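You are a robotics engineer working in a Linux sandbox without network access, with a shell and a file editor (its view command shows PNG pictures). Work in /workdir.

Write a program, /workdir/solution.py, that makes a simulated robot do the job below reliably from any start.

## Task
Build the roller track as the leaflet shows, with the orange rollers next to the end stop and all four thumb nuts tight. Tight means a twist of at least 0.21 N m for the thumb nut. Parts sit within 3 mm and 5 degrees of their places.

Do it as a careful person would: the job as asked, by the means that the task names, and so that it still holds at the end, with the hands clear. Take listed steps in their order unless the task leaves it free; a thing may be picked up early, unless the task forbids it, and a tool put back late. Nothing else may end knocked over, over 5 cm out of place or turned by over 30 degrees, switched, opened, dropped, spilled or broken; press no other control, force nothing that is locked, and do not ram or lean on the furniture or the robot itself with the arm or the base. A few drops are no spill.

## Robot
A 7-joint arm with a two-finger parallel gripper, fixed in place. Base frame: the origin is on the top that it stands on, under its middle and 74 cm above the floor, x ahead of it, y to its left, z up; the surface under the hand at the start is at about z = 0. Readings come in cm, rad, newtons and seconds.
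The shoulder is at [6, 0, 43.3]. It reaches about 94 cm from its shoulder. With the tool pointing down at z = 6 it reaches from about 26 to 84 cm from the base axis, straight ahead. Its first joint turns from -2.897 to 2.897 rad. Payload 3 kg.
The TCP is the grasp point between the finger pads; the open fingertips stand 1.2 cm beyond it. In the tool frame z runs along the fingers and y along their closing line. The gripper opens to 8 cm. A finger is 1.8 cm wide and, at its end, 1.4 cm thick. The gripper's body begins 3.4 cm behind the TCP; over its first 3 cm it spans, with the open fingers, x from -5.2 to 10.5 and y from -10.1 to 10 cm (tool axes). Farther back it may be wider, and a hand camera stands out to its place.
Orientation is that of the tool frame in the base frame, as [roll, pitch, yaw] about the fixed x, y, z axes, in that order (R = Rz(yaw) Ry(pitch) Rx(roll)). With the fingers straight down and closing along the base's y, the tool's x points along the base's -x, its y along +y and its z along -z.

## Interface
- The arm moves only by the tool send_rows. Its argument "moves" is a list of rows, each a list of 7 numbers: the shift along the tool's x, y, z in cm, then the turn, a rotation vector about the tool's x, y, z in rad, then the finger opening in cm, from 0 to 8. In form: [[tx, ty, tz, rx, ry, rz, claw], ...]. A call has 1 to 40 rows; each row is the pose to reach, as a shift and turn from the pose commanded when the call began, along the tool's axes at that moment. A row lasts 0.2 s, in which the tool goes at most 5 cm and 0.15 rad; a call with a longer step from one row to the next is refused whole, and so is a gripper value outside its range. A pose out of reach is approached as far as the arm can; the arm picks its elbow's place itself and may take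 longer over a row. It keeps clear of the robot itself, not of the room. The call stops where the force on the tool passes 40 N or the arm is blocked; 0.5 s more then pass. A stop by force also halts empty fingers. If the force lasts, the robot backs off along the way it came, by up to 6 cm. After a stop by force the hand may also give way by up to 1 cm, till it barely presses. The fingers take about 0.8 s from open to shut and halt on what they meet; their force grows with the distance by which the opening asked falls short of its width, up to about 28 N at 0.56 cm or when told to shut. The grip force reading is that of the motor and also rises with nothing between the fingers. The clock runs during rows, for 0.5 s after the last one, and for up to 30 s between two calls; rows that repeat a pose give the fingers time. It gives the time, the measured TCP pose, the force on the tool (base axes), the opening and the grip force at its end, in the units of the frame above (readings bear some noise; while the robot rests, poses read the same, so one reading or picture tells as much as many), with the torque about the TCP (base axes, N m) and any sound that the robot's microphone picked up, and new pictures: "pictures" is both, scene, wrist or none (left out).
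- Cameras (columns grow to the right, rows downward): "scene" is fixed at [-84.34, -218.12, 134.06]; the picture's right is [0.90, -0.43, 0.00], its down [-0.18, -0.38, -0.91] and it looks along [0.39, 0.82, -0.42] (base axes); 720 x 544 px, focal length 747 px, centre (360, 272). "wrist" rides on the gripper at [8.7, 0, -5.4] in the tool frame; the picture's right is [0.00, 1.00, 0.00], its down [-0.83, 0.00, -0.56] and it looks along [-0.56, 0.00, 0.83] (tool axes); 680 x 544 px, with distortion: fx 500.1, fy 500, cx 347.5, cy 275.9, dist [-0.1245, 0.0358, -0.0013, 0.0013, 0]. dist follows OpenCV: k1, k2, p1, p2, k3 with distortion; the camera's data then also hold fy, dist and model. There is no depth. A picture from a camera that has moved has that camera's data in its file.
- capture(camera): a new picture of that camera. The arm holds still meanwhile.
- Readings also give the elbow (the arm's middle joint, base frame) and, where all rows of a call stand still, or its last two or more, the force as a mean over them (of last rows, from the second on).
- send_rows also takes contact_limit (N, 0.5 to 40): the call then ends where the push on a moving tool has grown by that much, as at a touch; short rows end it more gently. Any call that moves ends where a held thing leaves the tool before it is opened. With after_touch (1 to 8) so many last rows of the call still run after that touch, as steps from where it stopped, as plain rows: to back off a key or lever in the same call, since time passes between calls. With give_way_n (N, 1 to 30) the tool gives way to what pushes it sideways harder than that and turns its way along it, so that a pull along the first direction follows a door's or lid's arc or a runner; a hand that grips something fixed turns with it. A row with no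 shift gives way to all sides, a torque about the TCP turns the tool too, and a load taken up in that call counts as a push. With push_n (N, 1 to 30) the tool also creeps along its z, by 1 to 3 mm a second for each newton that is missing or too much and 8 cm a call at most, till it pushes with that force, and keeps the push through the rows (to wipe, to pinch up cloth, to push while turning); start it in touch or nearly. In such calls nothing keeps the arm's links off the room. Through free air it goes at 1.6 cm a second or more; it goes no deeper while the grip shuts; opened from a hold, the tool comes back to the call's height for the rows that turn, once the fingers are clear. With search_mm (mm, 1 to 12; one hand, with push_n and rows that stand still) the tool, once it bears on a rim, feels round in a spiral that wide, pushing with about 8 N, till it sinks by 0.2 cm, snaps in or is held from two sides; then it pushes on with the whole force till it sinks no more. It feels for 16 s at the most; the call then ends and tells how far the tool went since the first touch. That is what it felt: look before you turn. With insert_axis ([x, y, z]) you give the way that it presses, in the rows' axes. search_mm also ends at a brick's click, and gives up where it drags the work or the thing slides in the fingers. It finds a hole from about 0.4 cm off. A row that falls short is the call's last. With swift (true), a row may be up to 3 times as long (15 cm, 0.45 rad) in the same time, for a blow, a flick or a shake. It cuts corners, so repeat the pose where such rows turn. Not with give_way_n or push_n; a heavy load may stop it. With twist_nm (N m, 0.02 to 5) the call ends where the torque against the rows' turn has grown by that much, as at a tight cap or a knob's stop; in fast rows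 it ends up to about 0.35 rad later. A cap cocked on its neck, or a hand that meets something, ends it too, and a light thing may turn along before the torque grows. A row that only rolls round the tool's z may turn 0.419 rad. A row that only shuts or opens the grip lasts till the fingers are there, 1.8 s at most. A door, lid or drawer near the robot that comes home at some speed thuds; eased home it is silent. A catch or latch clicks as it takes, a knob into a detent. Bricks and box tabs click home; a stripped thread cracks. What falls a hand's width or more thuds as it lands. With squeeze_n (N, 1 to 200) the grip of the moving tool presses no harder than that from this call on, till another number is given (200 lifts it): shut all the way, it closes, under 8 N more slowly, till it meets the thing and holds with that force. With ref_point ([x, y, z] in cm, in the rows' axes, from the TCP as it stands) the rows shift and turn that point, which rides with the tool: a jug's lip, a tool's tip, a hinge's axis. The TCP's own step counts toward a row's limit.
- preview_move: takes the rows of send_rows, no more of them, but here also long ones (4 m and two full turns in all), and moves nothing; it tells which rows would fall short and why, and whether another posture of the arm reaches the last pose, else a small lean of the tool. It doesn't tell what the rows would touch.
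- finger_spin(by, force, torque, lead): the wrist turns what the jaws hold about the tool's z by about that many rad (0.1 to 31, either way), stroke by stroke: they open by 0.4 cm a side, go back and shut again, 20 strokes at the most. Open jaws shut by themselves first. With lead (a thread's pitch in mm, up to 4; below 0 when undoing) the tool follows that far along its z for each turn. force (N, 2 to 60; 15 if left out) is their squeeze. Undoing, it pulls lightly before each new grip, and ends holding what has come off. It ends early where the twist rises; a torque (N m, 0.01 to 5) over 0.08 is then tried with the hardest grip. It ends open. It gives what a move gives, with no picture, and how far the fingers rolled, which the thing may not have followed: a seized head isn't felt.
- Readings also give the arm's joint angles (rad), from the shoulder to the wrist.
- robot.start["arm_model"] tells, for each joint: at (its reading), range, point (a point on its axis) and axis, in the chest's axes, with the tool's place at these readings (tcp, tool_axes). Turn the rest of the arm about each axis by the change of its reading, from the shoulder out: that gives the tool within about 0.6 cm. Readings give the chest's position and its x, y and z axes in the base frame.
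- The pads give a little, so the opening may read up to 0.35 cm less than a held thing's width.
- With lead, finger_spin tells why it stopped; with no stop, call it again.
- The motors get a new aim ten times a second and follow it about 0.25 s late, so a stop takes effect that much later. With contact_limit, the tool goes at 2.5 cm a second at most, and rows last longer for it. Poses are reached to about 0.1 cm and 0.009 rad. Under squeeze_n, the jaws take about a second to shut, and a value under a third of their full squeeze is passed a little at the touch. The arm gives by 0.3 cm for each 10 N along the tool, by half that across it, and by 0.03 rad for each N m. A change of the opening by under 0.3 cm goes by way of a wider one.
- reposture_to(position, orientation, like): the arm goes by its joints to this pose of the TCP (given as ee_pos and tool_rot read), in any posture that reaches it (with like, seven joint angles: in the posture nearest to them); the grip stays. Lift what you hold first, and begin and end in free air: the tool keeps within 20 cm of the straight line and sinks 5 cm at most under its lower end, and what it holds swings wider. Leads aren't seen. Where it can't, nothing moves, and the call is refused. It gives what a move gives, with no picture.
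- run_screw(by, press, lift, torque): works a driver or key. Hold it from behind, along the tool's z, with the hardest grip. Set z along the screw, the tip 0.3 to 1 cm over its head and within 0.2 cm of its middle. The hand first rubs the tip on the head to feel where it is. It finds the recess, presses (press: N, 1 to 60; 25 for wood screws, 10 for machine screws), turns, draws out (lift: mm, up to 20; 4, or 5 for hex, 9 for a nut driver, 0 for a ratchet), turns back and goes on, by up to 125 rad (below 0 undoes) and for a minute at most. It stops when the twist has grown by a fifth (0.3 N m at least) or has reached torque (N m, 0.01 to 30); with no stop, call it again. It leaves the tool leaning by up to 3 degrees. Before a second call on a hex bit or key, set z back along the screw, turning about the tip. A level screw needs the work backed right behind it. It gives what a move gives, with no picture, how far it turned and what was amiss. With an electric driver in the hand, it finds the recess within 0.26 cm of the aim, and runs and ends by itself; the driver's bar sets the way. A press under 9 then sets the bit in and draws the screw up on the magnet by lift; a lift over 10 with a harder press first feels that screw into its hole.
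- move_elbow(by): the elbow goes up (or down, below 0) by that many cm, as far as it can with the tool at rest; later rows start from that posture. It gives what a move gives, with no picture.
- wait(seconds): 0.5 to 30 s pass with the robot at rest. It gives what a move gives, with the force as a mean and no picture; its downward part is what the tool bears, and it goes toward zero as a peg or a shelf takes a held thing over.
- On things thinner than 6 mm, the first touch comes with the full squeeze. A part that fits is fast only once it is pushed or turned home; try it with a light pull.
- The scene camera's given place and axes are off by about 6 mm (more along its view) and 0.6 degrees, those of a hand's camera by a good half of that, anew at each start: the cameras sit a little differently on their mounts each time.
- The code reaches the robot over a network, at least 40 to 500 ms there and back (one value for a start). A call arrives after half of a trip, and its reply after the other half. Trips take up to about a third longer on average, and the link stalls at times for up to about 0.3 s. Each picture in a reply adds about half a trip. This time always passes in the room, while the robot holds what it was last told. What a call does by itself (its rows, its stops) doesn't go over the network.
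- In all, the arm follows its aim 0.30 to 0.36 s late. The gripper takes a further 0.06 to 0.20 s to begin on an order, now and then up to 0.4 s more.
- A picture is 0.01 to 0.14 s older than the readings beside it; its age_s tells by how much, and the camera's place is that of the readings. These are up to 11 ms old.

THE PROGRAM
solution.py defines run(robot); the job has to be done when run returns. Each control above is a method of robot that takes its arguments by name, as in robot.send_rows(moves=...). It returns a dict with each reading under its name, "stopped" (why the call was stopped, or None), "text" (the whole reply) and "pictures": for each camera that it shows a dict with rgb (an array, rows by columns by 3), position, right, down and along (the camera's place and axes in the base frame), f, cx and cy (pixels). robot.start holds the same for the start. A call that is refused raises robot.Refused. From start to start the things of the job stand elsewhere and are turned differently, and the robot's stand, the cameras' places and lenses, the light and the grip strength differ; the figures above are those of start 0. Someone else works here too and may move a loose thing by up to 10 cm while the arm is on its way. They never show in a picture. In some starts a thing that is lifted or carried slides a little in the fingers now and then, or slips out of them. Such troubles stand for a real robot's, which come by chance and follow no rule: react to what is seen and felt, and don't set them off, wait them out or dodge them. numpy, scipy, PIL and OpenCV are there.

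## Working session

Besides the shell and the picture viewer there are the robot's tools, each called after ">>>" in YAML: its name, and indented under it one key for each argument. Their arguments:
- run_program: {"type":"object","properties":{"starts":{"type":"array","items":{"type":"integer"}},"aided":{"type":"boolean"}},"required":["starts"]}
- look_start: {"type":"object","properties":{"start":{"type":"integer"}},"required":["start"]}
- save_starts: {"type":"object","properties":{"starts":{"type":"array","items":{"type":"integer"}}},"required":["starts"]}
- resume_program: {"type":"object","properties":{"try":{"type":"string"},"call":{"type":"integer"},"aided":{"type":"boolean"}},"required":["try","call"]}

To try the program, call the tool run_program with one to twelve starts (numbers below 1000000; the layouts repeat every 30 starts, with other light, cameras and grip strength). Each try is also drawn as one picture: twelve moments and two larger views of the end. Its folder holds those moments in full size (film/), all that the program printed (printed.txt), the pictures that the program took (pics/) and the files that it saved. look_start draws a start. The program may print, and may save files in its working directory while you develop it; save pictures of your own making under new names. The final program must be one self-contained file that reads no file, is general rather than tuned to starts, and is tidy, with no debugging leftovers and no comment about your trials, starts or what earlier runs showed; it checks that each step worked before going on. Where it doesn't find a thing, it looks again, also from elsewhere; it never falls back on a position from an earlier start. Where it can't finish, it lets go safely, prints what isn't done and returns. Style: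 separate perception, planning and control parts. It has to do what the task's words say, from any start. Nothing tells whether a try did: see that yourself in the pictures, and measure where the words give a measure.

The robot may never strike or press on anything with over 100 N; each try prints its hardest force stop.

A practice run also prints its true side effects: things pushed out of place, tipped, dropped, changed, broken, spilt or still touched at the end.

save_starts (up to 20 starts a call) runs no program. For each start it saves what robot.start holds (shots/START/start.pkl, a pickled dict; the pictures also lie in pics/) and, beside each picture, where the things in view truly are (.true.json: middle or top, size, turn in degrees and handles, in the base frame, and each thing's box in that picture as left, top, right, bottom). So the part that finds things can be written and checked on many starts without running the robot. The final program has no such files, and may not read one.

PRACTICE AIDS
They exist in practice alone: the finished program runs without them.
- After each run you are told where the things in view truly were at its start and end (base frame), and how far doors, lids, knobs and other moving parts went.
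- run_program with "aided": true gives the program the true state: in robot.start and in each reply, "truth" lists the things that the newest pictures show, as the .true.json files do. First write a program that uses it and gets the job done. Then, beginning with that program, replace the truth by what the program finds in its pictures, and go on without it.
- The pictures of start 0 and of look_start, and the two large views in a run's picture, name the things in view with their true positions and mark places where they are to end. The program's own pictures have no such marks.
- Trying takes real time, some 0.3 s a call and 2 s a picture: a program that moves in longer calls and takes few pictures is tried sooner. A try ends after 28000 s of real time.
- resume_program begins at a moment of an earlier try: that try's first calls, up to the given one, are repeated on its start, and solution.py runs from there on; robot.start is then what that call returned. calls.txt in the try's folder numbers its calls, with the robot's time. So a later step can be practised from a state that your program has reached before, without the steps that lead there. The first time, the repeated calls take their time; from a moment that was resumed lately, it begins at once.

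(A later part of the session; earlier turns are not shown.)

```bash
cd /workdir; cat src/30_kin.py src/35_route.py src/28_bench.py
```

```text
# =============================================================================
# Planning: the arm's postures
# =============================================================================

class Kinematics:
    """Forward and inverse kinematics, for many postures at a time."""

    def __init__(self, start):
        model = start["arm_model"]
        chest = shift(*start["chest position"])
        chest[:3, :3] = np.array(start["chest axes"]).T
        self.rest = np.array(model["at"])
        self.low, self.high = np.array(model["range"]).T
        self.points = apply(chest, model["point"])
        axes = np.array(model["axis"]) @ chest[:3, :3].T
        self.axes = axes / np.linalg.norm(axes, axis=1, keepdims=True)
        self.crosses = np.array([np.cross(np.eye(3), axis) for axis in self.axes])
        tool = shift(*model["tcp"])
        tool[:3, :3] = Rotation.from_matrix(np.array(model["tool_axes"]).T).as_matrix()
        self.tool = chest @ tool
        self.base = np.eye(4)

    def forward(self, joints):
        """Tool poses, and a point on and the direction of each joint's axis."""
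        angles = (joints - self.rest)[:, :, None, None]
        turns = np.eye(3) + np.sin(angles) * self.crosses + (1 - np.cos(angles)) * (self.crosses @ self.crosses)
        links = np.tile(np.eye(4), (len(joints), 7, 1, 1))
        links[:, :, :3, :3] = turns
        links[:, :, :3, 3] = self.points - np.einsum("njab,jb->nja", turns, self.points)
        links[:, 0] = self.base @ links[:, 0]
        for joint in range(1, 7):
            links[:, joint] = links[:, joint - 1] @ links[:, joint]
        points = np.einsum("njab,jb->nja", links[:, :, :3, :3], self.points) + links[:, :, :3, 3]
        return links[:, 6] @ self.tool, points, np.einsum("njab,jb->nja", links[:, :, :3, :3], self.axes)

    def solve(self, goals, joints, rounds=12, tidy=False):
        """Joint angles for the goals, found from those given, and which of them arrive."""
        lever = 30.0
        for count in range(rounds, -1, -1):
            tools, points, axes = self.forward(joints)
            rotations = Rotation.from_matrix(goals[:, :3, :3] @ tools[:, :3, :3].transpose(0, 2, 1))
            errors = np.hstack([(goals[:, :3, 3] - tools[:, :3, 3]) / lever, rotations.as_rotvec()])
            arrived = np.abs(errors).max(1) < 1e-3
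            if count == 0 or (arrived.all() and not tidy):
                return joints, arrived
            jacobians = np.concatenate([np.cross(axes, tools[:, None, :3, 3] - points) / lever, axes], 2)
            inverses = jacobians @ np.linalg.inv(jacobians.transpose(0, 2, 1) @ jacobians + 1e-4 * np.eye(6))
            steps = np.einsum("nja,na->nj", inverses, errors)
            if tidy and count > 5:
                wish = self._comfort_step(joints)
                steps += wish - np.einsum("nja,nka,nk->nj", inverses, jacobians, wish)
            steps /= np.maximum(1.0, np.abs(steps).max(1, keepdims=True) / 0.4)
            joints = np.clip(joints + steps, self.low, self.high)

    def _comfort_step(self, joints):
        """Leads away from the joints' ends and keeps the elbow upright."""
        wish = np.clip(self.low + 0.45 - joints, 0, None) - np.clip(joints - self.high + 0.45, 0, None)
        wish[:, 2] -= 0.3 * joints[:, 2]
        return wish

    def slack(self, joints):
        """How far the tightest joint is from its end."""
        return np.minimum(joints - self.low, self.high - joints).min(-1)

    def postures(self, goal, near):
        """The different postures that reach a pose, the most comfortable first."""
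        x, y, _ = apply(inverse(self.base), goal[:3, 3]) - self.points[0]
        seeds = [[np.arctan2(y, x), 0.5, 0.0, 2.2, wrist, 0.5, roll]
                 for wrist in (0.0, -2.3, 2.3) for roll in (-2.8, -0.8, 1.2)]
        joints, arrived = self.solve(np.tile(goal, (len(seeds) + 1, 1, 1)), np.vstack([near, seeds]), 30, True)
        found = []
        for posture in sorted(joints[arrived & (self.slack(joints) > 0.08)], key=lambda q: self.effort(q, near)):
            if all(np.abs(posture - other).max() > 0.4 for other in found):
                found.append(posture)
        return found

    def effort(self, joints, near):
        return (0.15 * np.abs(joints - near).max() + 0.4 * abs(joints[2]) + 0.1 * abs(joints[4])
                + 4 * max(0.0, 0.35 - self.slack(joints)))

    def follow(self, joints, path):
        """The postures along a path of tool poses, or None if the arm cannot keep to it."""
        result = []
        for goal in path:
            found, arrived = self.solve(goal[None], joints[None])
            if not arrived[0] or self.slack(found[0]) < 0.04 or np.abs(found[0] - joints).max() > 0.35:
                return None
            joints = found[0]
            result.append(joints)
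        return np.array(result)

# =============================================================================
# Planning: ways that keep clear of things
# =============================================================================

TIGHT, ROOMY, WIDE = 0.08, 0.7, 2.2  # clearances: beside a part, on a straight way, on a swing of the joints


def stacked(solids):
    return tuple(np.array(column) for column in zip(*solids))


def extents(poses, halves, roundings):
    """Half sizes of upright boxes round the given ones."""
    return np.einsum("...ab,...b->...a", np.abs(poses[..., :3, :3]), halves) + roundings[..., None]


def separation(first, second):
    """A lower bound on the distances between pairs of boxes; below zero where they overlap."""
    (first_poses, first_halves, first_roundings), (second_poses, second_halves, second_roundings) = first, second
    turns = first_poses[:, :3, :3].transpose(0, 2, 1) @ second_poses[:, :3, :3]
    centres = np.einsum("nba,nb->na", first_poses[:, :3, :3], second_poses[:, :3, 3] - first_poses[:, :3, 3])
    there = centres
    for _ in range(4):
        here = np.clip(there, -first_halves, first_halves)
        local = np.clip(np.einsum("nba,nb->na", turns, here - centres), -second_halves, second_halves)
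        there = centres + np.einsum("nab,nb->na", turns, local)
    own, other = np.broadcast_to(np.eye(3), turns.shape), turns.transpose(0, 2, 1)
    axes = np.concatenate([own, other, np.cross(own[:, :, None], other[:, None]).reshape(-1, 9, 3),
                           (there - here)[:, None]], 1)
    lengths = np.linalg.norm(axes, axis=2)
    gaps = (np.abs(np.einsum("nka,na->nk", axes, centres)) - np.einsum("nka,na->nk", np.abs(axes), first_halves)
            - np.einsum("nka,na->nk", np.abs(axes @ turns), second_halves))
    return np.where(lengths > 1e-6, gaps / (lengths + 1e-12), -np.inf).max(1) - first_roundings - second_roundings


class Space:
    """A set of obstacles."""
    HORIZON = 3.0

    def __init__(self, solids):
        self.boxes = stacked(solids)
        self.extents = extents(*self.boxes)

    def room(self, poses, solids):
        """For each pose, the clearance of solids that ride on it."""
        own, halves, roundings = stacked(solids)
        moved = np.array(poses)[:, None] @ own
        apart = (np.abs(moved[:, :, None, :3, 3] - self.boxes[0][:, :3, 3])
                 - extents(moved, halves, roundings)[:, :, None] - self.extents)
        pose, solid, obstacle = np.nonzero(apart.max(-1) < self.HORIZON)
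        result = np.full(len(moved), self.HORIZON)
        np.minimum.at(result, pose, separation((moved[pose, solid], halves[solid], roundings[solid]),
                                               [column[obstacle] for column in self.boxes]))
        return result


def along(start, corners, stride=1.0):
    """Poses along the straight lines from a pose through some corners."""
    return [pose for first, second in zip([start, *corners], corners) for pose in straight_path(first, second, stride)]


def is_direct(tools):
    """Whether a swing keeps as near to the straight line between its ends as the robot demands."""
    places = tools[:, :3, 3] - tools[0, :3, 3]
    shares = np.clip(places @ places[-1] / (places[-1] @ places[-1] + 1e-9), 0, 1)
    return (np.linalg.norm(places - shares[:, None] * places[-1], axis=1).max() < 16
            and places[:, 2].min() > min(0.0, places[-1, 2]) - 3.5)


@dataclass
class Leg:
    """A straight move to a pose or, with a posture, a swing of the joints."""
    pose: np.ndarray
    posture: np.ndarray = None


@dataclass
class Route:
    legs: list
    joints: np.ndarray


class Router:
    """Plans moves of the tool, with the solids that ride on it, among obstacles."""

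    def __init__(self, kinematics, space, solids, out_of_reach):
        self.kinematics, self.space, self.solids, self.out_of_reach = kinematics, space, solids, out_of_reach

    def shuns(self, poses):
        """Whether one of the poses is close to one that the arm has failed to reach."""
        return any(is_small(step_between(pose, other), 2.5, 0.1) for pose in poses for other in self.out_of_reach)

    def clear(self, start, corners, margin):
        return self.space.room(along(start, corners), self.solids).min() >= margin

    def arm_clear(self, postures):
        """Whether the forearm and the wrist, taken as a row of balls, keep clear."""
        points = self.kinematics.forward(postures[::2])[1]
        balls = [shift(*(share * elbow + (1 - share) * wrist))
                 for elbow, wrist in points[:, [3, 5]] for share in (0.0, 0.25, 0.5)]
        return self.space.room(balls, [box(NOTHING, (14, 14, 14), 7.0)]).min() > 0

    def follow(self, joints, start, corners):
        """The posture after straight moves through some corners, or None if the arm cannot make them."""
        if not corners:
            return joints
        postures = None if self.shuns(corners) else self.kinematics.follow(joints, along(start, corners, 2.5))
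        return postures[-1] if postures is not None and self.arm_clear(postures) else None

    def route(self, joints, start, goal, then=()):
        """A route to the goal that leaves the arm able to go on through the corners in then, or None."""
        postures = self.kinematics.postures(goal, joints)
        postures = [posture for posture in postures if self.follow(posture, goal, then) is not None]
        if not postures or self.shuns([goal]) or self.space.room([goal], self.solids)[0] < TIGHT:
            return None
        for corners in itertools.islice(self._straight_ways(start, goal), 5):
            end = self.follow(joints, start, corners)
            if end is not None and self.follow(end, goal, then) is not None:
                return Route([Leg(corner) for corner in corners], end)
        return self._swing(joints, start, postures, goal)

    def _straight_ways(self, start, goal):
        """Lists of corners: up, across, and down again; each way is taken as low as it can be."""
        if self.clear(start, [goal], ROOMY if distance(start, goal) > 2 else TIGHT):
            yield [goal]
        step = step_between(start, goal)
        angle = np.linalg.norm(step[3:])
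        rotations = [step[3:] / 2] + ([step[3:] / 2 * (1 - 2 * np.pi / angle)] if angle > 1.2 else [])
        middle = (start[:3, 3] + goal[:3, 3]) / 2
        for via_x, rotation in itertools.product((middle[0], 0.0), rotations):
            for height in max(start[2, 3], goal[2, 3]) + np.array([0, 1, 2, 3.5, 5, 7, 10, 14, 20, 28]):
                first, last = (raised(pose, height - pose[2, 3]) for pose in (start, goal))
                via = start @ turn(*rotation)
                via[:3, 3] = via_x, middle[1], height
                across = [last] if via_x == middle[0] and np.linalg.norm(rotation) < 1.4 else [via, last]
                if not (self.clear(start, [first], TIGHT) and self.clear(last, [goal], TIGHT)):
                    break
                if self.clear(first, across, ROOMY):
                    yield [first, *across, goal]
                    break

    def _ways_out(self, joints, pose):
        """Short ways from a pose into free air: their length, their corners and the posture after them."""
        ways = []
        for rise, share in itertools.product((0, 3, 6, 10, 15, 22), (0.0, 0.4, 0.8)):
            first = raised(pose, min(rise, 3))
            last = shift(-share * pose[0, 3], -0.3 * share * pose[1, 3], rise) @ pose
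            corners = [first, last] if share else [last]
            if self.space.room([last], self.solids)[0] > WIDE and self.clear(pose, corners, TIGHT):
                ways.append((distance(pose, last), corners, self.follow(joints, pose, corners)))
        return [way for way in ways if way[2] is not None]

    def _swing(self, joints, start, postures, goal):
        """A route that changes the arm's posture in free air."""
        leaving = self._ways_out(joints, start)
        for posture in postures:
            pairs = itertools.product(leaving, self._ways_out(posture, goal))
            for (_, out, first), (_, back, last) in sorted(pairs, key=lambda pair: pair[0][0] + pair[1][0]):
                swing = np.linspace(first, last, 30)
                tools = self.kinematics.forward(swing)[0]
                if is_direct(tools) and self.space.room(tools, self.solids).min() > WIDE - 0.4 and self.arm_clear(swing):
                    return Route([*map(Leg, out), Leg(back[-1], last), *map(Leg, [*back[:-1], goal])], posture)
        return None




# =============================================================================
# What is known of the bench
# =============================================================================

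DELIVERED_IN = {STEEL_ROLLER: CRADLE, ORANGE_ROLLER: CRADLE, STOP: HOLDER}


def in_frame(place):
    return abs(place[0]) < RAIL_OUTER and abs(place[1]) < RAIL_LENGTH / 2 + 1.5


@dataclass(frozen=True, eq=False)
class Seat:
    """A place for a part: where it ends, and from what height above that it is guided."""
    name: str
    kind: Kind
    pose: np.ndarray
    entry: float
    built_in: bool = True

    def holds(self, pose):
        """Whether a part of the right kind with this pose sits level on the seat."""
        step = inverse(self.pose) @ pose
        square = np.linalg.norm(step[2 if self.kind is NUT else 1:3, 0]) < 0.04
        return bool(square and np.linalg.norm(step[:3, 3]) < 0.35)

    def has_caught(self, thing):
        """Whether a loose part already sits on the seat or, being a nut, anywhere on its stud."""
        rise = np.clip(thing.place[2] - self.pose[2, 3], 0, self.entry) if self.kind is NUT else 0.0
        return self.holds(raised(thing.pose, -rise))


def seats_in_order(stop_end):
    """The seats in the leaflet's order; stop_end is the end of the frame with the slot."""
    kinds = [STEEL_ROLLER] * 7 + [ORANGE_ROLLER] * 2
    rails = (("far", STUD_ACROSS), ("near", -STUD_ACROSS))
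    bar_top = RAIL_TOP + BAR.height
    return [
        *[Seat(f"{kind.name} in notch {number}", kind, level(0, stop_end * along, ROLLER_SEAT), 2.1)
          for number, (kind, along) in enumerate(zip(kinds, NOTCHES), 1)],
        Seat("end stop in its slot", STOP, level(0, stop_end * SLOT, SLOT_FLOOR + STOP.height / 2), RAIL_TOP - SLOT_FLOOR),
        *[Seat(f"guide bar on the {rail} rail", BAR, level(x, 0, RAIL_TOP + BAR.height / 2, np.pi / 2), STUD_TOP - RAIL_TOP)
          for rail, x in rails],
        *[Seat(f"thumb nut on the {side} {rail} stud", NUT, level(x, y, bar_top + NUT_HEIGHT / 2), STUD_TOP - bar_top)
          for rail, x in rails for side, y in (("left", STUD_ALONG), ("right", -STUD_ALONG))]]


@dataclass
class Bench:
    """What is known to stand where."""
    calibration: Calibration
    surveyed: bool = False
    ends: tuple = (-90.0, 90.0)
    leaflet: Thing = None
    leaflet_pushed: bool = False
    fixtures: list = field(default_factory=list)
    loose: list = field(default_factory=list)
    seats: list = field(default_factory=list)
    built: dict = field(default_factory=dict)
    out_of_reach: list = field(default_factory=list)

    def add(self, thing):
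        """Notes a loose part; one that stands as it was delivered has a holder under it."""
        self.loose.append(thing)
        if thing.kind in DELIVERED_IN and abs(thing.place[2] - LOOKS[thing.kind].usual_height) < 0.3:
            self.fixtures += placed(level(*thing.place[:2], 0.0, heading(thing.pose)), DELIVERED_IN[thing.kind])

    def open_seats(self):
        return [seat for seat in self.seats if seat not in self.built]

    def missing(self, kind):
        """How many parts of a kind are still needed and have not been found."""
        return sum(seat.kind is kind for seat in self.open_seats()) - len(self.of_kind(kind))

    def of_kind(self, kind):
        return [thing for thing in self.loose if thing.kind is kind]

    def parts(self, without=None):
        things = [*self.loose, *self.built.values(), self.leaflet]
        return [solid for thing in things if thing not in (None, without) for solid in thing.solids]

    def blockers(self, without=None):
        """What may hide a part from the camera."""
        return placed(self.calibration.base, STAND[:1]) + FRAME.solids[:2] + self.parts(without)

    def obstacles(self, without=None):
        """What the arm must keep clear of. Before the survey, that is all the room above the table."""
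        walls = [span((-90, 90), (end, 3 * end), (0, 120)) for end in self.ends]
        if not self.surveyed:
            return placed(self.calibration.base, STAND) + walls + [span((-150, 150), (-150, 150), (0, LEAFLET_HEIGHT))]
        table = [span((-150, 150), (-150, 150), (-10, -0.05)), span((33, 90), (-150, 150), (0, 120))]
        return (placed(self.calibration.base, STAND) + walls + table + FRAME.solids + STUDS
                + self.fixtures + self.parts(without))
```

```bash
cd /workdir; cat src/50_arm.py src/55_scout.py; cat dev/wrap.py
```

```text
# =============================================================================
# Control: moving the arm
# =============================================================================

class Slipped(Trouble):
    """The held part has left the fingers."""


class OutOfReach(Trouble):
    def __init__(self, pose):
        super().__init__("the arm does not reach a pose")
        self.pose = pose


def pose_of(reply):
    pose = shift(*reply["ee_pos"])
    pose[:3, :3] = Rotation.from_euler("xyz", reply["tool_rot"]).as_matrix()
    return pose


def eased_path(first, second, stride, swing):
    """Poses along a straight way that begins and ends at half speed."""
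    step = step_between(first, second)
    count = int(np.ceil(max(np.linalg.norm(step[:3]) / stride, np.linalg.norm(step[3:]) / swing, 1)))
    return [first @ nudge(step * min(k + 0.5, count) / count) for k in range(count + 1)]


class Arm:
    """The robot's controls in track coordinates. Every call checks that a held part is still there."""
    MOST_ROWS = 40

    def __init__(self, robot, calibration):
        self.robot, self.calibration, self.state = robot, calibration, robot.start
        self.mount = inverse(pose_of(self.state)) @ camera_pose(self.state["pictures"]["wrist"])
        self.opening, self.load = 8.0, None
        self._command = pose_of(self.state)

    @property
    def base(self):
        return self.calibration.base @ shift(*self.calibration.tool_offset)

    @property
    def pose(self):
        return self.base @ pose_of(self.state)

    @property
    def aim(self):
        """The pose that the robot's rows count from: what it was last told, corrected by the readings."""
        return self.base @ self._command

    @property
    def joints(self):
        return np.array(self.state["joint angles"])

    @property
    def gap(self):
        return self.state["finger_gap"]

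    @property
    def twist(self):
        """The torque with which the tool turns something about its own z axis."""
        return -float(np.dot(self.state["torque"], pose_of(self.state)[:3, 2]))

    @property
    def push(self):
        """The force with which the tool pushes along its own z axis."""
        return -float(np.dot(self.state["force"], pose_of(self.state)[:3, 2]))

    def _call(self, control, aim, **arguments):
        """Runs a control that should end at the aim, and tells whether it was stopped."""
        try:
            self.state = control(**arguments)
        except self.robot.Refused as refusal:
            raise OutOfReach(aim) from refusal
        stopped = bool(self.state["stopped"])
        lag = step_between(aim, self.pose)
        followed = not stopped and "push_n" not in arguments and is_small(lag, 0.3, 0.03)
        self._command = inverse(self.base) @ aim @ nudge(lag * (0.5 if followed else 1.0))
        if self.load and (self.gap < 0.6 * self.load.width - 0.1 or "left the tool" in self.state["text"]):
            kind, self.load = self.load, None
            raise Slipped(f"the {kind.name} slipped out of the fingers")
        return stopped

    def _send(self, steps, **options):
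        rows = [[*map(float, step), float(self.opening)] for step in steps]
        return self._call(self.robot.send_rows, self.aim @ nudge(steps[-1]), moves=rows, **options)

    def through(self, poses, **options):
        """Moves through poses that lie a row apart, and tells whether that was stopped."""
        for first in range(0, len(poses), self.MOST_ROWS):
            if self._send([step_between(self.aim, pose) for pose in poses[first:first + self.MOST_ROWS]], **options):
                return True
        return False

    def move(self, goal):
        """Goes straight to a pose through free air."""
        if is_small(step_between(self.aim, goal), 0.02, 0.002):
            return
        pace = 0.7 if self.load else 1.0
        stopped = self.through(eased_path(self.aim, goal, 3.5 * pace, 0.13 * pace))
        if stopped or not is_small(step_between(self.pose, goal), 0.8, 0.05):
            raise OutOfReach(goal)

    def swing(self, goal, posture):
        told = inverse(self.base) @ goal
        if self._call(self.robot.reposture_to, goal, position=told[:3, 3].tolist(), like=posture.tolist(),
                      orientation=Rotation.from_matrix(told[:3, :3]).as_euler("xyz").tolist()):
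            raise OutOfReach(goal)

    def travel(self, route):
        for leg in route.legs:
            if leg.posture is None:
                self.move(leg.pose)
            else:
                self.swing(leg.pose, leg.posture)

    def settle(self, goal):
        """Goes to a pose, and takes out what the readings show of an error."""
        self.move(goal)
        for _ in range(3):
            if is_small(step_between(self.pose, goal), 0.09, 0.006):
                return
            self.through([goal])
        if not is_small(step_between(self.pose, goal), 0.3, 0.025):
            raise OutOfReach(goal)

    def retreat(self, length):
        """Draws the tool back along its own axis, as far as that goes."""
        self.through(eased_path(self.aim, self.aim @ shift(z=-length), 2.0, 0.1))

    def creep(self, poses, limit):
        """Goes slowly through some poses, and tells whether a touch ended that."""
        return self.through(poses, contact_limit=limit)

    def rub(self, corners, push, stride):
        """Moves through some corners while the tool keeps pushing along its z axis."""
        return self.through(along(self.aim, corners, stride), push_n=push)

    def feel_for_hole(self):
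        return self._send([np.zeros(6)] * 5, push_n=8.0, search_mm=4.0)

    def roll(self, angle, lead=0.0, **options):
        """Turns about the tool's z axis, going forward by the lead for each whole turn."""
        angles = np.linspace(0, angle, int(np.ceil(abs(angle) / 0.32)) + 1)[1:]
        return self._send([np.array([0, 0, lead * share / (2 * np.pi), 0, 0, share]) for share in angles], **options)

    def rest(self):
        self._call(self.robot.wait, self.aim, seconds=0.5)

    def open_to(self, opening):
        self.load = None
        for _ in range(2):
            if abs(opening - self.opening) > 0.01 or abs(opening - self.gap) > 0.3:
                self.opening = opening
                self._send([np.zeros(6)])

    def grip(self, kind):
        """Shuts the fingers, and tells whether they hold something as wide as this kind of part."""
        self.opening = 0.0
        self._send([np.zeros(6)] * 2)
        self.load = kind if -0.4 < self.gap - kind.width < 0.3 else None
        return self.load is not None

    def look(self):
        picture = self.robot.capture(camera="wrist")["pictures"]["wrist"]
        return View(picture, pose_of(self.state), self.gap, self.calibration)


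# =============================================================================
# Control: getting about and looking round
# =============================================================================

OVERVIEW = [(-6, -42), (-6, -21), (-6, 0), (-6, 21), (-6, 42), (-22, 42)]
CLOSER_VIEW = [*[(2, y) for y in range(-45, 50, 15)], *[(-17, y) for y in range(45, -50, -15)],
               (-32, -40), (-32, 35), (-32, 52), (-12, 56)]


class Scout:
    """Takes the camera round, and keeps the bench up to date with what it shows."""

    def __init__(self, arm, kinematics, bench):
        self.arm, self.kinematics, self.bench = arm, kinematics, bench

    def planner(self):
        self.kinematics.base = self.arm.base
        return Planner(self.kinematics, self.bench, self.arm.joints, self.arm.aim)

    def travel(self, plan):
        """Takes the route that plan(planner) gives, or a new one where the arm falls short; tells whether it arrived."""
        for _ in range(4):
            route = plan(self.planner())
            if route is None:
                break
            try:
                self.arm.travel(route)
                return True
            except OutOfReach as trouble:
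                self.bench.out_of_reach.append(trouble.pose)
        return False

    def go(self, goal, opening, then=()):
        """Brings the empty hand to a pose, and tells whether it arrived."""
        self.arm.open_to(min(opening, self.arm.opening))
        arrived = self.travel(lambda planner: planner.route(goal, hand(opening), then))
        if arrived:
            self.arm.open_to(opening)
        return arrived

    def look_from(self, poses):
        """A list with the view from the first of the poses that can be reached; else an empty one."""
        return [self.arm.look()] if any(self.go(pose, 8.0) for pose in poses) else []

    def look_at(self, places, range_):
        return [view for place in places
                for view in self.look_from(viewpoints(np.r_[place, 0][:3], range_, self.arm.mount, self.arm.base))]

    def survey(self):
        """Finds the frame, and then everything round it."""
        self._find_frame()
        views = self.look_at(OVERVIEW, 46)
        frame = fit(FRAME, np.eye(4), views, (1, 1, 0, 0, 0, 0.03), 14)
        self.bench.calibration.base = inverse(frame.pose) @ self.bench.calibration.base
        self.bench.ends = table_ends(views)
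        self.find_leaflet()
        self.bench.surveyed = True
        for end, yaw in itertools.product((1, -1), np.pi * np.array([0.5, 1.0, 1.5, 0.0])):
            views += self.look_from([pointing_down(0, end * 17.5, 14, yaw)])
        if calibrate(views) < 0.5:
            raise Trouble("the frame does not look as it should")
        self.bench.seats = seats_in_order(slot_end(views))
        self.find_leaflet()
        for kind in LOOKS:
            self._note(kind, views)
        self.search()

    def _find_frame(self):
        self.arm.retreat(max(0.0, 42 - self.arm.aim[2, 3]))
        views = []
        for place in ((38, 0), (32, -28), (32, 28), (52, 0), (10, -42), (10, 42)):
            views += self.look_at([place], 60)
            frame = spot_frame(views) if views else None
            if frame is not None:
                self.bench.calibration.base = inverse(frame)
                self.bench.out_of_reach.clear()
                return
        raise Trouble("the blue frame is nowhere to be seen")

    def find_leaflet(self):
        views = []
        for y, range_, slant in ((0, 42, 0.2), (0, 52, 0.35), (-12, 42, 0.2), (12, 42, 0.2)):
            pose = aimed(pointing_down(0, 0, 0, np.pi) @ turn(y=slant), np.array([14, y, 8]), range_, self.arm.mount)
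            views += self.look_from([pose])
            leaflet = find_leaflet(views, FRAME.solids) if views else None
            if leaflet:
                self.bench.leaflet = leaflet
                return
        raise Trouble("the leaflet is nowhere to be seen")

    def _note(self, kind, views, askew=False):
        """Adds the parts of a kind that the views show and that were missing."""
        bench = self.bench
        if views and bench.missing(kind):
            known = [*bench.loose, *bench.built.values()]
            found = [thing for thing in find(kind, views, bench.blockers(), askew) if not any(map(thing.meets, known))]
            for thing in found[:bench.missing(kind)]:
                bench.add(thing)

    def search(self, near=None):
        """Looks for the missing parts: first round a place, then all over the table."""
        rounds = [(OVERVIEW, 50), (CLOSER_VIEW, 33)]
        if near is not None:
            rounds = [([near[:2] + step for step in ((0, 0), (0, -9), (0, 9))], 38), *rounds]
        for places, range_ in rounds:
            if any(map(self.bench.missing, LOOKS)):
                views = self.look_at(places, range_)
                for askew, kind in itertools.product((False, True), LOOKS):
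                    self._note(kind, views, askew)

    def look_again(self, thing):
        """Corrects a part's pose by a new picture, and tells whether it was there."""
        found = refit(thing, [self.arm.look()], self.bench.blockers(thing))
        if found:
            thing.pose = found.pose
        return found is not None

    def look_at_held(self, kind, held):
        """A part's pose in the tool's axes, as a new picture shows it."""
        for _ in range(2):
            found = find_held(kind, held, self.arm.look())
            if found is not None:
                return found
            self.arm.rest()
        raise Trouble(f"the {kind.name} has slid too far in the fingers")

    def confirms(self, seat, views):
        """Whether the part on a seat is seen to sit as it should, in these views or else from elsewhere."""
        thing = self.bench.built[seat]
        for range_ in (None, 26, 34):
            views = self.look_at([thing.place], range_) if range_ else views
            found = refit(thing, views, self.bench.blockers(thing), extra_leeway=ASKEW / 2)
            if found and seat.holds(found.pose):
                return True
        return False

    def inspect(self):
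        """Looks over what has been built, and returns the seats whose parts do not sit as they should."""
        views = self.look_at([(0, y, RAIL_TOP) for y in (-15, 0, 15)], 30) if self.bench.built else []
        return [seat for seat in self.bench.built if not self.confirms(seat, views)]


# ---- development wrapper (not part of the final program) ----
import pickle, traceback, time as _time
_LOG = []; _run = run; _OUT = open('trace.txt', 'w'); _J = {}
def _say(*a):
    arm = _J['job'].arm
    _OUT.write('[%4.0f c%d] ' % (arm.state['t'], _J['calls']) + ' '.join(str(x) for x in a) + '\n'); _OUT.flush()
def _r(v, n=2): return np.round(np.asarray(v, float), n).tolist()
def _ser(t): return None if t is None else (t.kind.name, t.pose.copy(), t.support)
def _snap(tag, **kw):
    j = _J['job']; b = j.bench; c = b.calibration
    _LOG.append(dict(tag=tag, t=j.arm.state['t'], call=_J['calls'], pics=_J['pics'], cal=(c.base.copy(), c.camera.copy(), c.tool_offset.copy(), c.cast.copy()),
                     loose=[_ser(t) for t in b.loose], built={s.name: _ser(t) for s, t in b.built.items()}, leaflet=_ser(b.leaflet), fixtures=list(b.fixtures), ends=b.ends,
                     joints=j.arm.joints, aim=j.arm.aim, pose=j.arm.pose, held=j.hands.held, **kw))
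class _Spy:
    def __init__(s, robot): s._r = robot; s.start = robot.start; s.Refused = robot.Refused
    def __getattr__(s, name):
        f = getattr(s._r, name)
        def g(**kw):
            _J['calls'] += 1
            o = f(**kw)
            if name == 'capture':
                _J['pics'] += 1; _J['truth'] = o.get('truth')
                arm = _J['job'].arm
                _LOG.append(dict(tag='pic', n=_J['pics'], call=_J['calls'], reading=pose_of(arm.state), gap=arm.gap, truth=o.get('truth'), meta={k: v for k, v in o['pictures'][kw['camera']].items() if k != 'rgb'}))
            else:
                _LOG.append(dict(tag='call', name=name, call=_J['calls'], kw={k: (v[-1:] + [len(v)] if k == 'moves' else v) for k, v in kw.items()}, o={k: v for k, v in o.items() if k not in ('pictures', 'truth')}))
                if o['stopped'] and not any(k in kw for k in ('contact_limit', 'twist_nm', 'push_n')): _say('  STOP', name, o['stopped'])
                if 'thud' in o['text'] or 'crack' in o['text']: _say('  SOUND', o['text'][-200:])
            return o
        return g
def _true(kind, place):
    T = _J.get('truth')
    if not T: return ''
    key = {'steel roller': 'steel', 'orange roller': 'brake', 'end stop': 'stop', 'guide bar': 'bar', 'thumb nut': 'nut', 'leaflet': 'leaflet'}[kind.name]
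    c = [apply(_J['job'].arm.base, t['centre']) for t in T if key in t['name']]
    if not c: return ' (no truth)'
    return ' err %s' % _r(place - min(c, key=lambda p: np.linalg.norm(p - place)))
def _wrap(cls, name, before=None, after=None):
    f = getattr(cls, name)
    def g(self, *a, **k):
        if before: before(self, *a, **k)
        try: r = f(self, *a, **k)
        except Trouble as e:
            if not getattr(e, 'said', 0): e.said = 1; _say('  !!', name, type(e).__name__, e); _snap('trouble', what=str(e))
            raise
        if after: after(self, r, *a, **k)
        return r
    setattr(cls, name, g)
_D = lambda t: '%s %s y%.2f s%.2f' % (t.kind.name[:7], _r(t.place), heading(t.pose), t.support)
_wrap(Scout, 'survey', after=lambda s, r: (_snap('survey'), _say('survey', [_D(t) for t in s.bench.loose], 'ends', _r(s.bench.ends), 'cam', _r(step_between(np.eye(4), s.bench.calibration.camera), 3))))
_wrap(Scout, 'find_leaflet', after=lambda s, r: _say('leaflet', _D(s.bench.leaflet)))
_wrap(Scout, 'search', before=lambda s, *a: any(map(s.bench.missing, LOOKS)) and (_snap('search'), _say('search', [k.name for k in LOOKS if s.bench.missing(k)], a and _r(a[0]))))
_wrap(Bench, 'add', after=lambda s, r, t: _say('  add', _D(t)))
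_wrap(Job, '_advance', before=lambda s, seat: (_snap('advance', seat=seat.name), _say('ADVANCE', seat.name)))
_wrap(Hands, 'take', before=lambda s, t: _say(' take', _D(t.thing), 'grip', _r(step_between(t.thing.pose @ turn(x=np.pi), t.grip.pose)), t.grip.opening, '->', t.seat.name))
_wrap(Hands, 'drag', before=lambda s, d: _say(' drag', _D(d.thing), _r(d.touch[:3, 3]), _r(d.end[:3, 3] - d.touch[:3, 3])))
_wrap(Arm, 'grip', after=lambda s, r, k: (k is not NUT or s.pose[2, 3] < 7 or not r) and _say('  grip', r, s.gap, s.state['finger_force'], _r(s.pose[:3, 3])))
_wrap(Arm, 'creep', after=lambda s, r, g, *a: _say('  creep', r, 'left', _r(g[-1][:3, 3] - s.pose[:3, 3]), 'F', s.state['force'], 'T', s.state['torque']))
_wrap(Arm, 'rub', after=lambda s, r, *a: _say('  rub', r, _r(s.pose[:3, 3]), 'F', s.state['force']))
_wrap(Arm, 'feel_for_hole', after=lambda s, r: _say('  hole', r, _r((s.pose @ _J['job'].hands.held)[:3, 3]), 'F', s.state['force'], s.state['stopped']))
_wrap(Arm, 'roll', after=lambda s, r, a, *b, **k: a > 0 and _say('  roll %.2f' % a, r, 'z %.2f' % s.pose[2, 3], 'tw %.2f' % s.twist, 'F', s.state['force'], 'q7 %.2f' % s.joints[6]))
_wrap(Arm, 'swing', after=lambda s, r, g, q: np.abs(q - s.joints).max() > .4 and _say('  swing off by', _r(q - s.joints)))
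_wrap(Arm, 'move', after=lambda s, r, g: distance(s.pose, g) > .4 and _say('  move off by', _r(step_between(g, s.pose))))
for _n in ('insert', 'carry', 'start_nut', 'tighten_nut', 'push_leaflet', 'bring'): _wrap(Hands, _n)
_wrap(Arm, 'settle', after=lambda s, r, g: distance(s.pose, g) > .12 and _say('  settle off by', _r(step_between(g, s.pose), 3)))
_wrap(Hands, '_put_back', before=lambda s: _say(' PUT BACK')); _wrap(Hands, '_put_down', before=lambda s: _say(' PUT DOWN'))
_wrap(Scout, 'inspect', after=lambda s, r: _say('INSPECT', [x.name for x in r]))
_wrap(Hands, 'let_go', before=lambda s: _say('  let go at', _r(s.part[:3, 3])))
def _confirms(self, seat, views, _f=Scout.confirms):
    _J['fits'] = []; _snap('confirm', seat=seat.name); r = _f(self, seat, views); fits = _J['fits']
    if len(views) == 1 or len(fits) > 1 or not r:
        _say('  confirm', seat.name, r, 'p%d' % _J['pics'], [(_r(step_between(self.bench.built[seat].pose, f.pose)), round(f.support, 2)) for f in fits], _true(seat.kind, seat.pose[:3, 3]))
    return r
Scout.confirms = _confirms
_refit, _find_held = refit, find_held
def _look_again(self, thing, *a, _f=Scout.look_again):
    before = thing.pose; _snap('again', thing=_ser(thing)); r = _f(self, thing, *a)
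    _say('  again', r, 'p%d' % _J['pics'], 'd', _r(step_between(before, thing.pose)[[0, 1, 2, 4, 5]], 2), 's%.2f' % _J.get('sup', 0), _true(thing.kind, thing.place)); return r
Scout.look_again = _look_again
def _best_fit(*a, _f=best_fit, **k):
    r = _f(*a, **k); _J['sup'] = r.support; _J.setdefault('fits', []).append(r); return r
best_fit = _best_fit
def _held(self, kind, held, _f=Scout.look_at_held):
    _snap('held', kind=kind.name, before=held); r = _f(self, kind, held)
    _say('  held', 'p%d' % _J['pics'], 'd', _r(step_between(held, r)[[0, 1, 2, 4]], 3), _true(kind, (self.arm.pose @ r)[:3, 3])); return r
Scout.look_at_held = _held
_init = Job.__init__
def _job_init(self, robot): _J['job'] = self; _init(self, robot)
Job.__init__ = _job_init
def run(robot):
    _J.update(calls=0, pics=0); t0 = _time.time()
    try: _run(_Spy(robot))
    except BaseException: _OUT.write(traceback.format_exc()); print(traceback.format_exc()[-400:])
    finally:
        j = _J['job']; _snap('end'); _OUT.flush()
        print('built %d, t %.0f, real %.0f, cpu %.0f' % (len(j.bench.built), j.arm.state['t'], _time.time() - t0, _time.process_time()))
        pickle.dump(dict(log=_LOG, start={k: v for k, v in robot.start.items() if k not in ('pictures',)}), open('log.pkl', 'wb'))
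```

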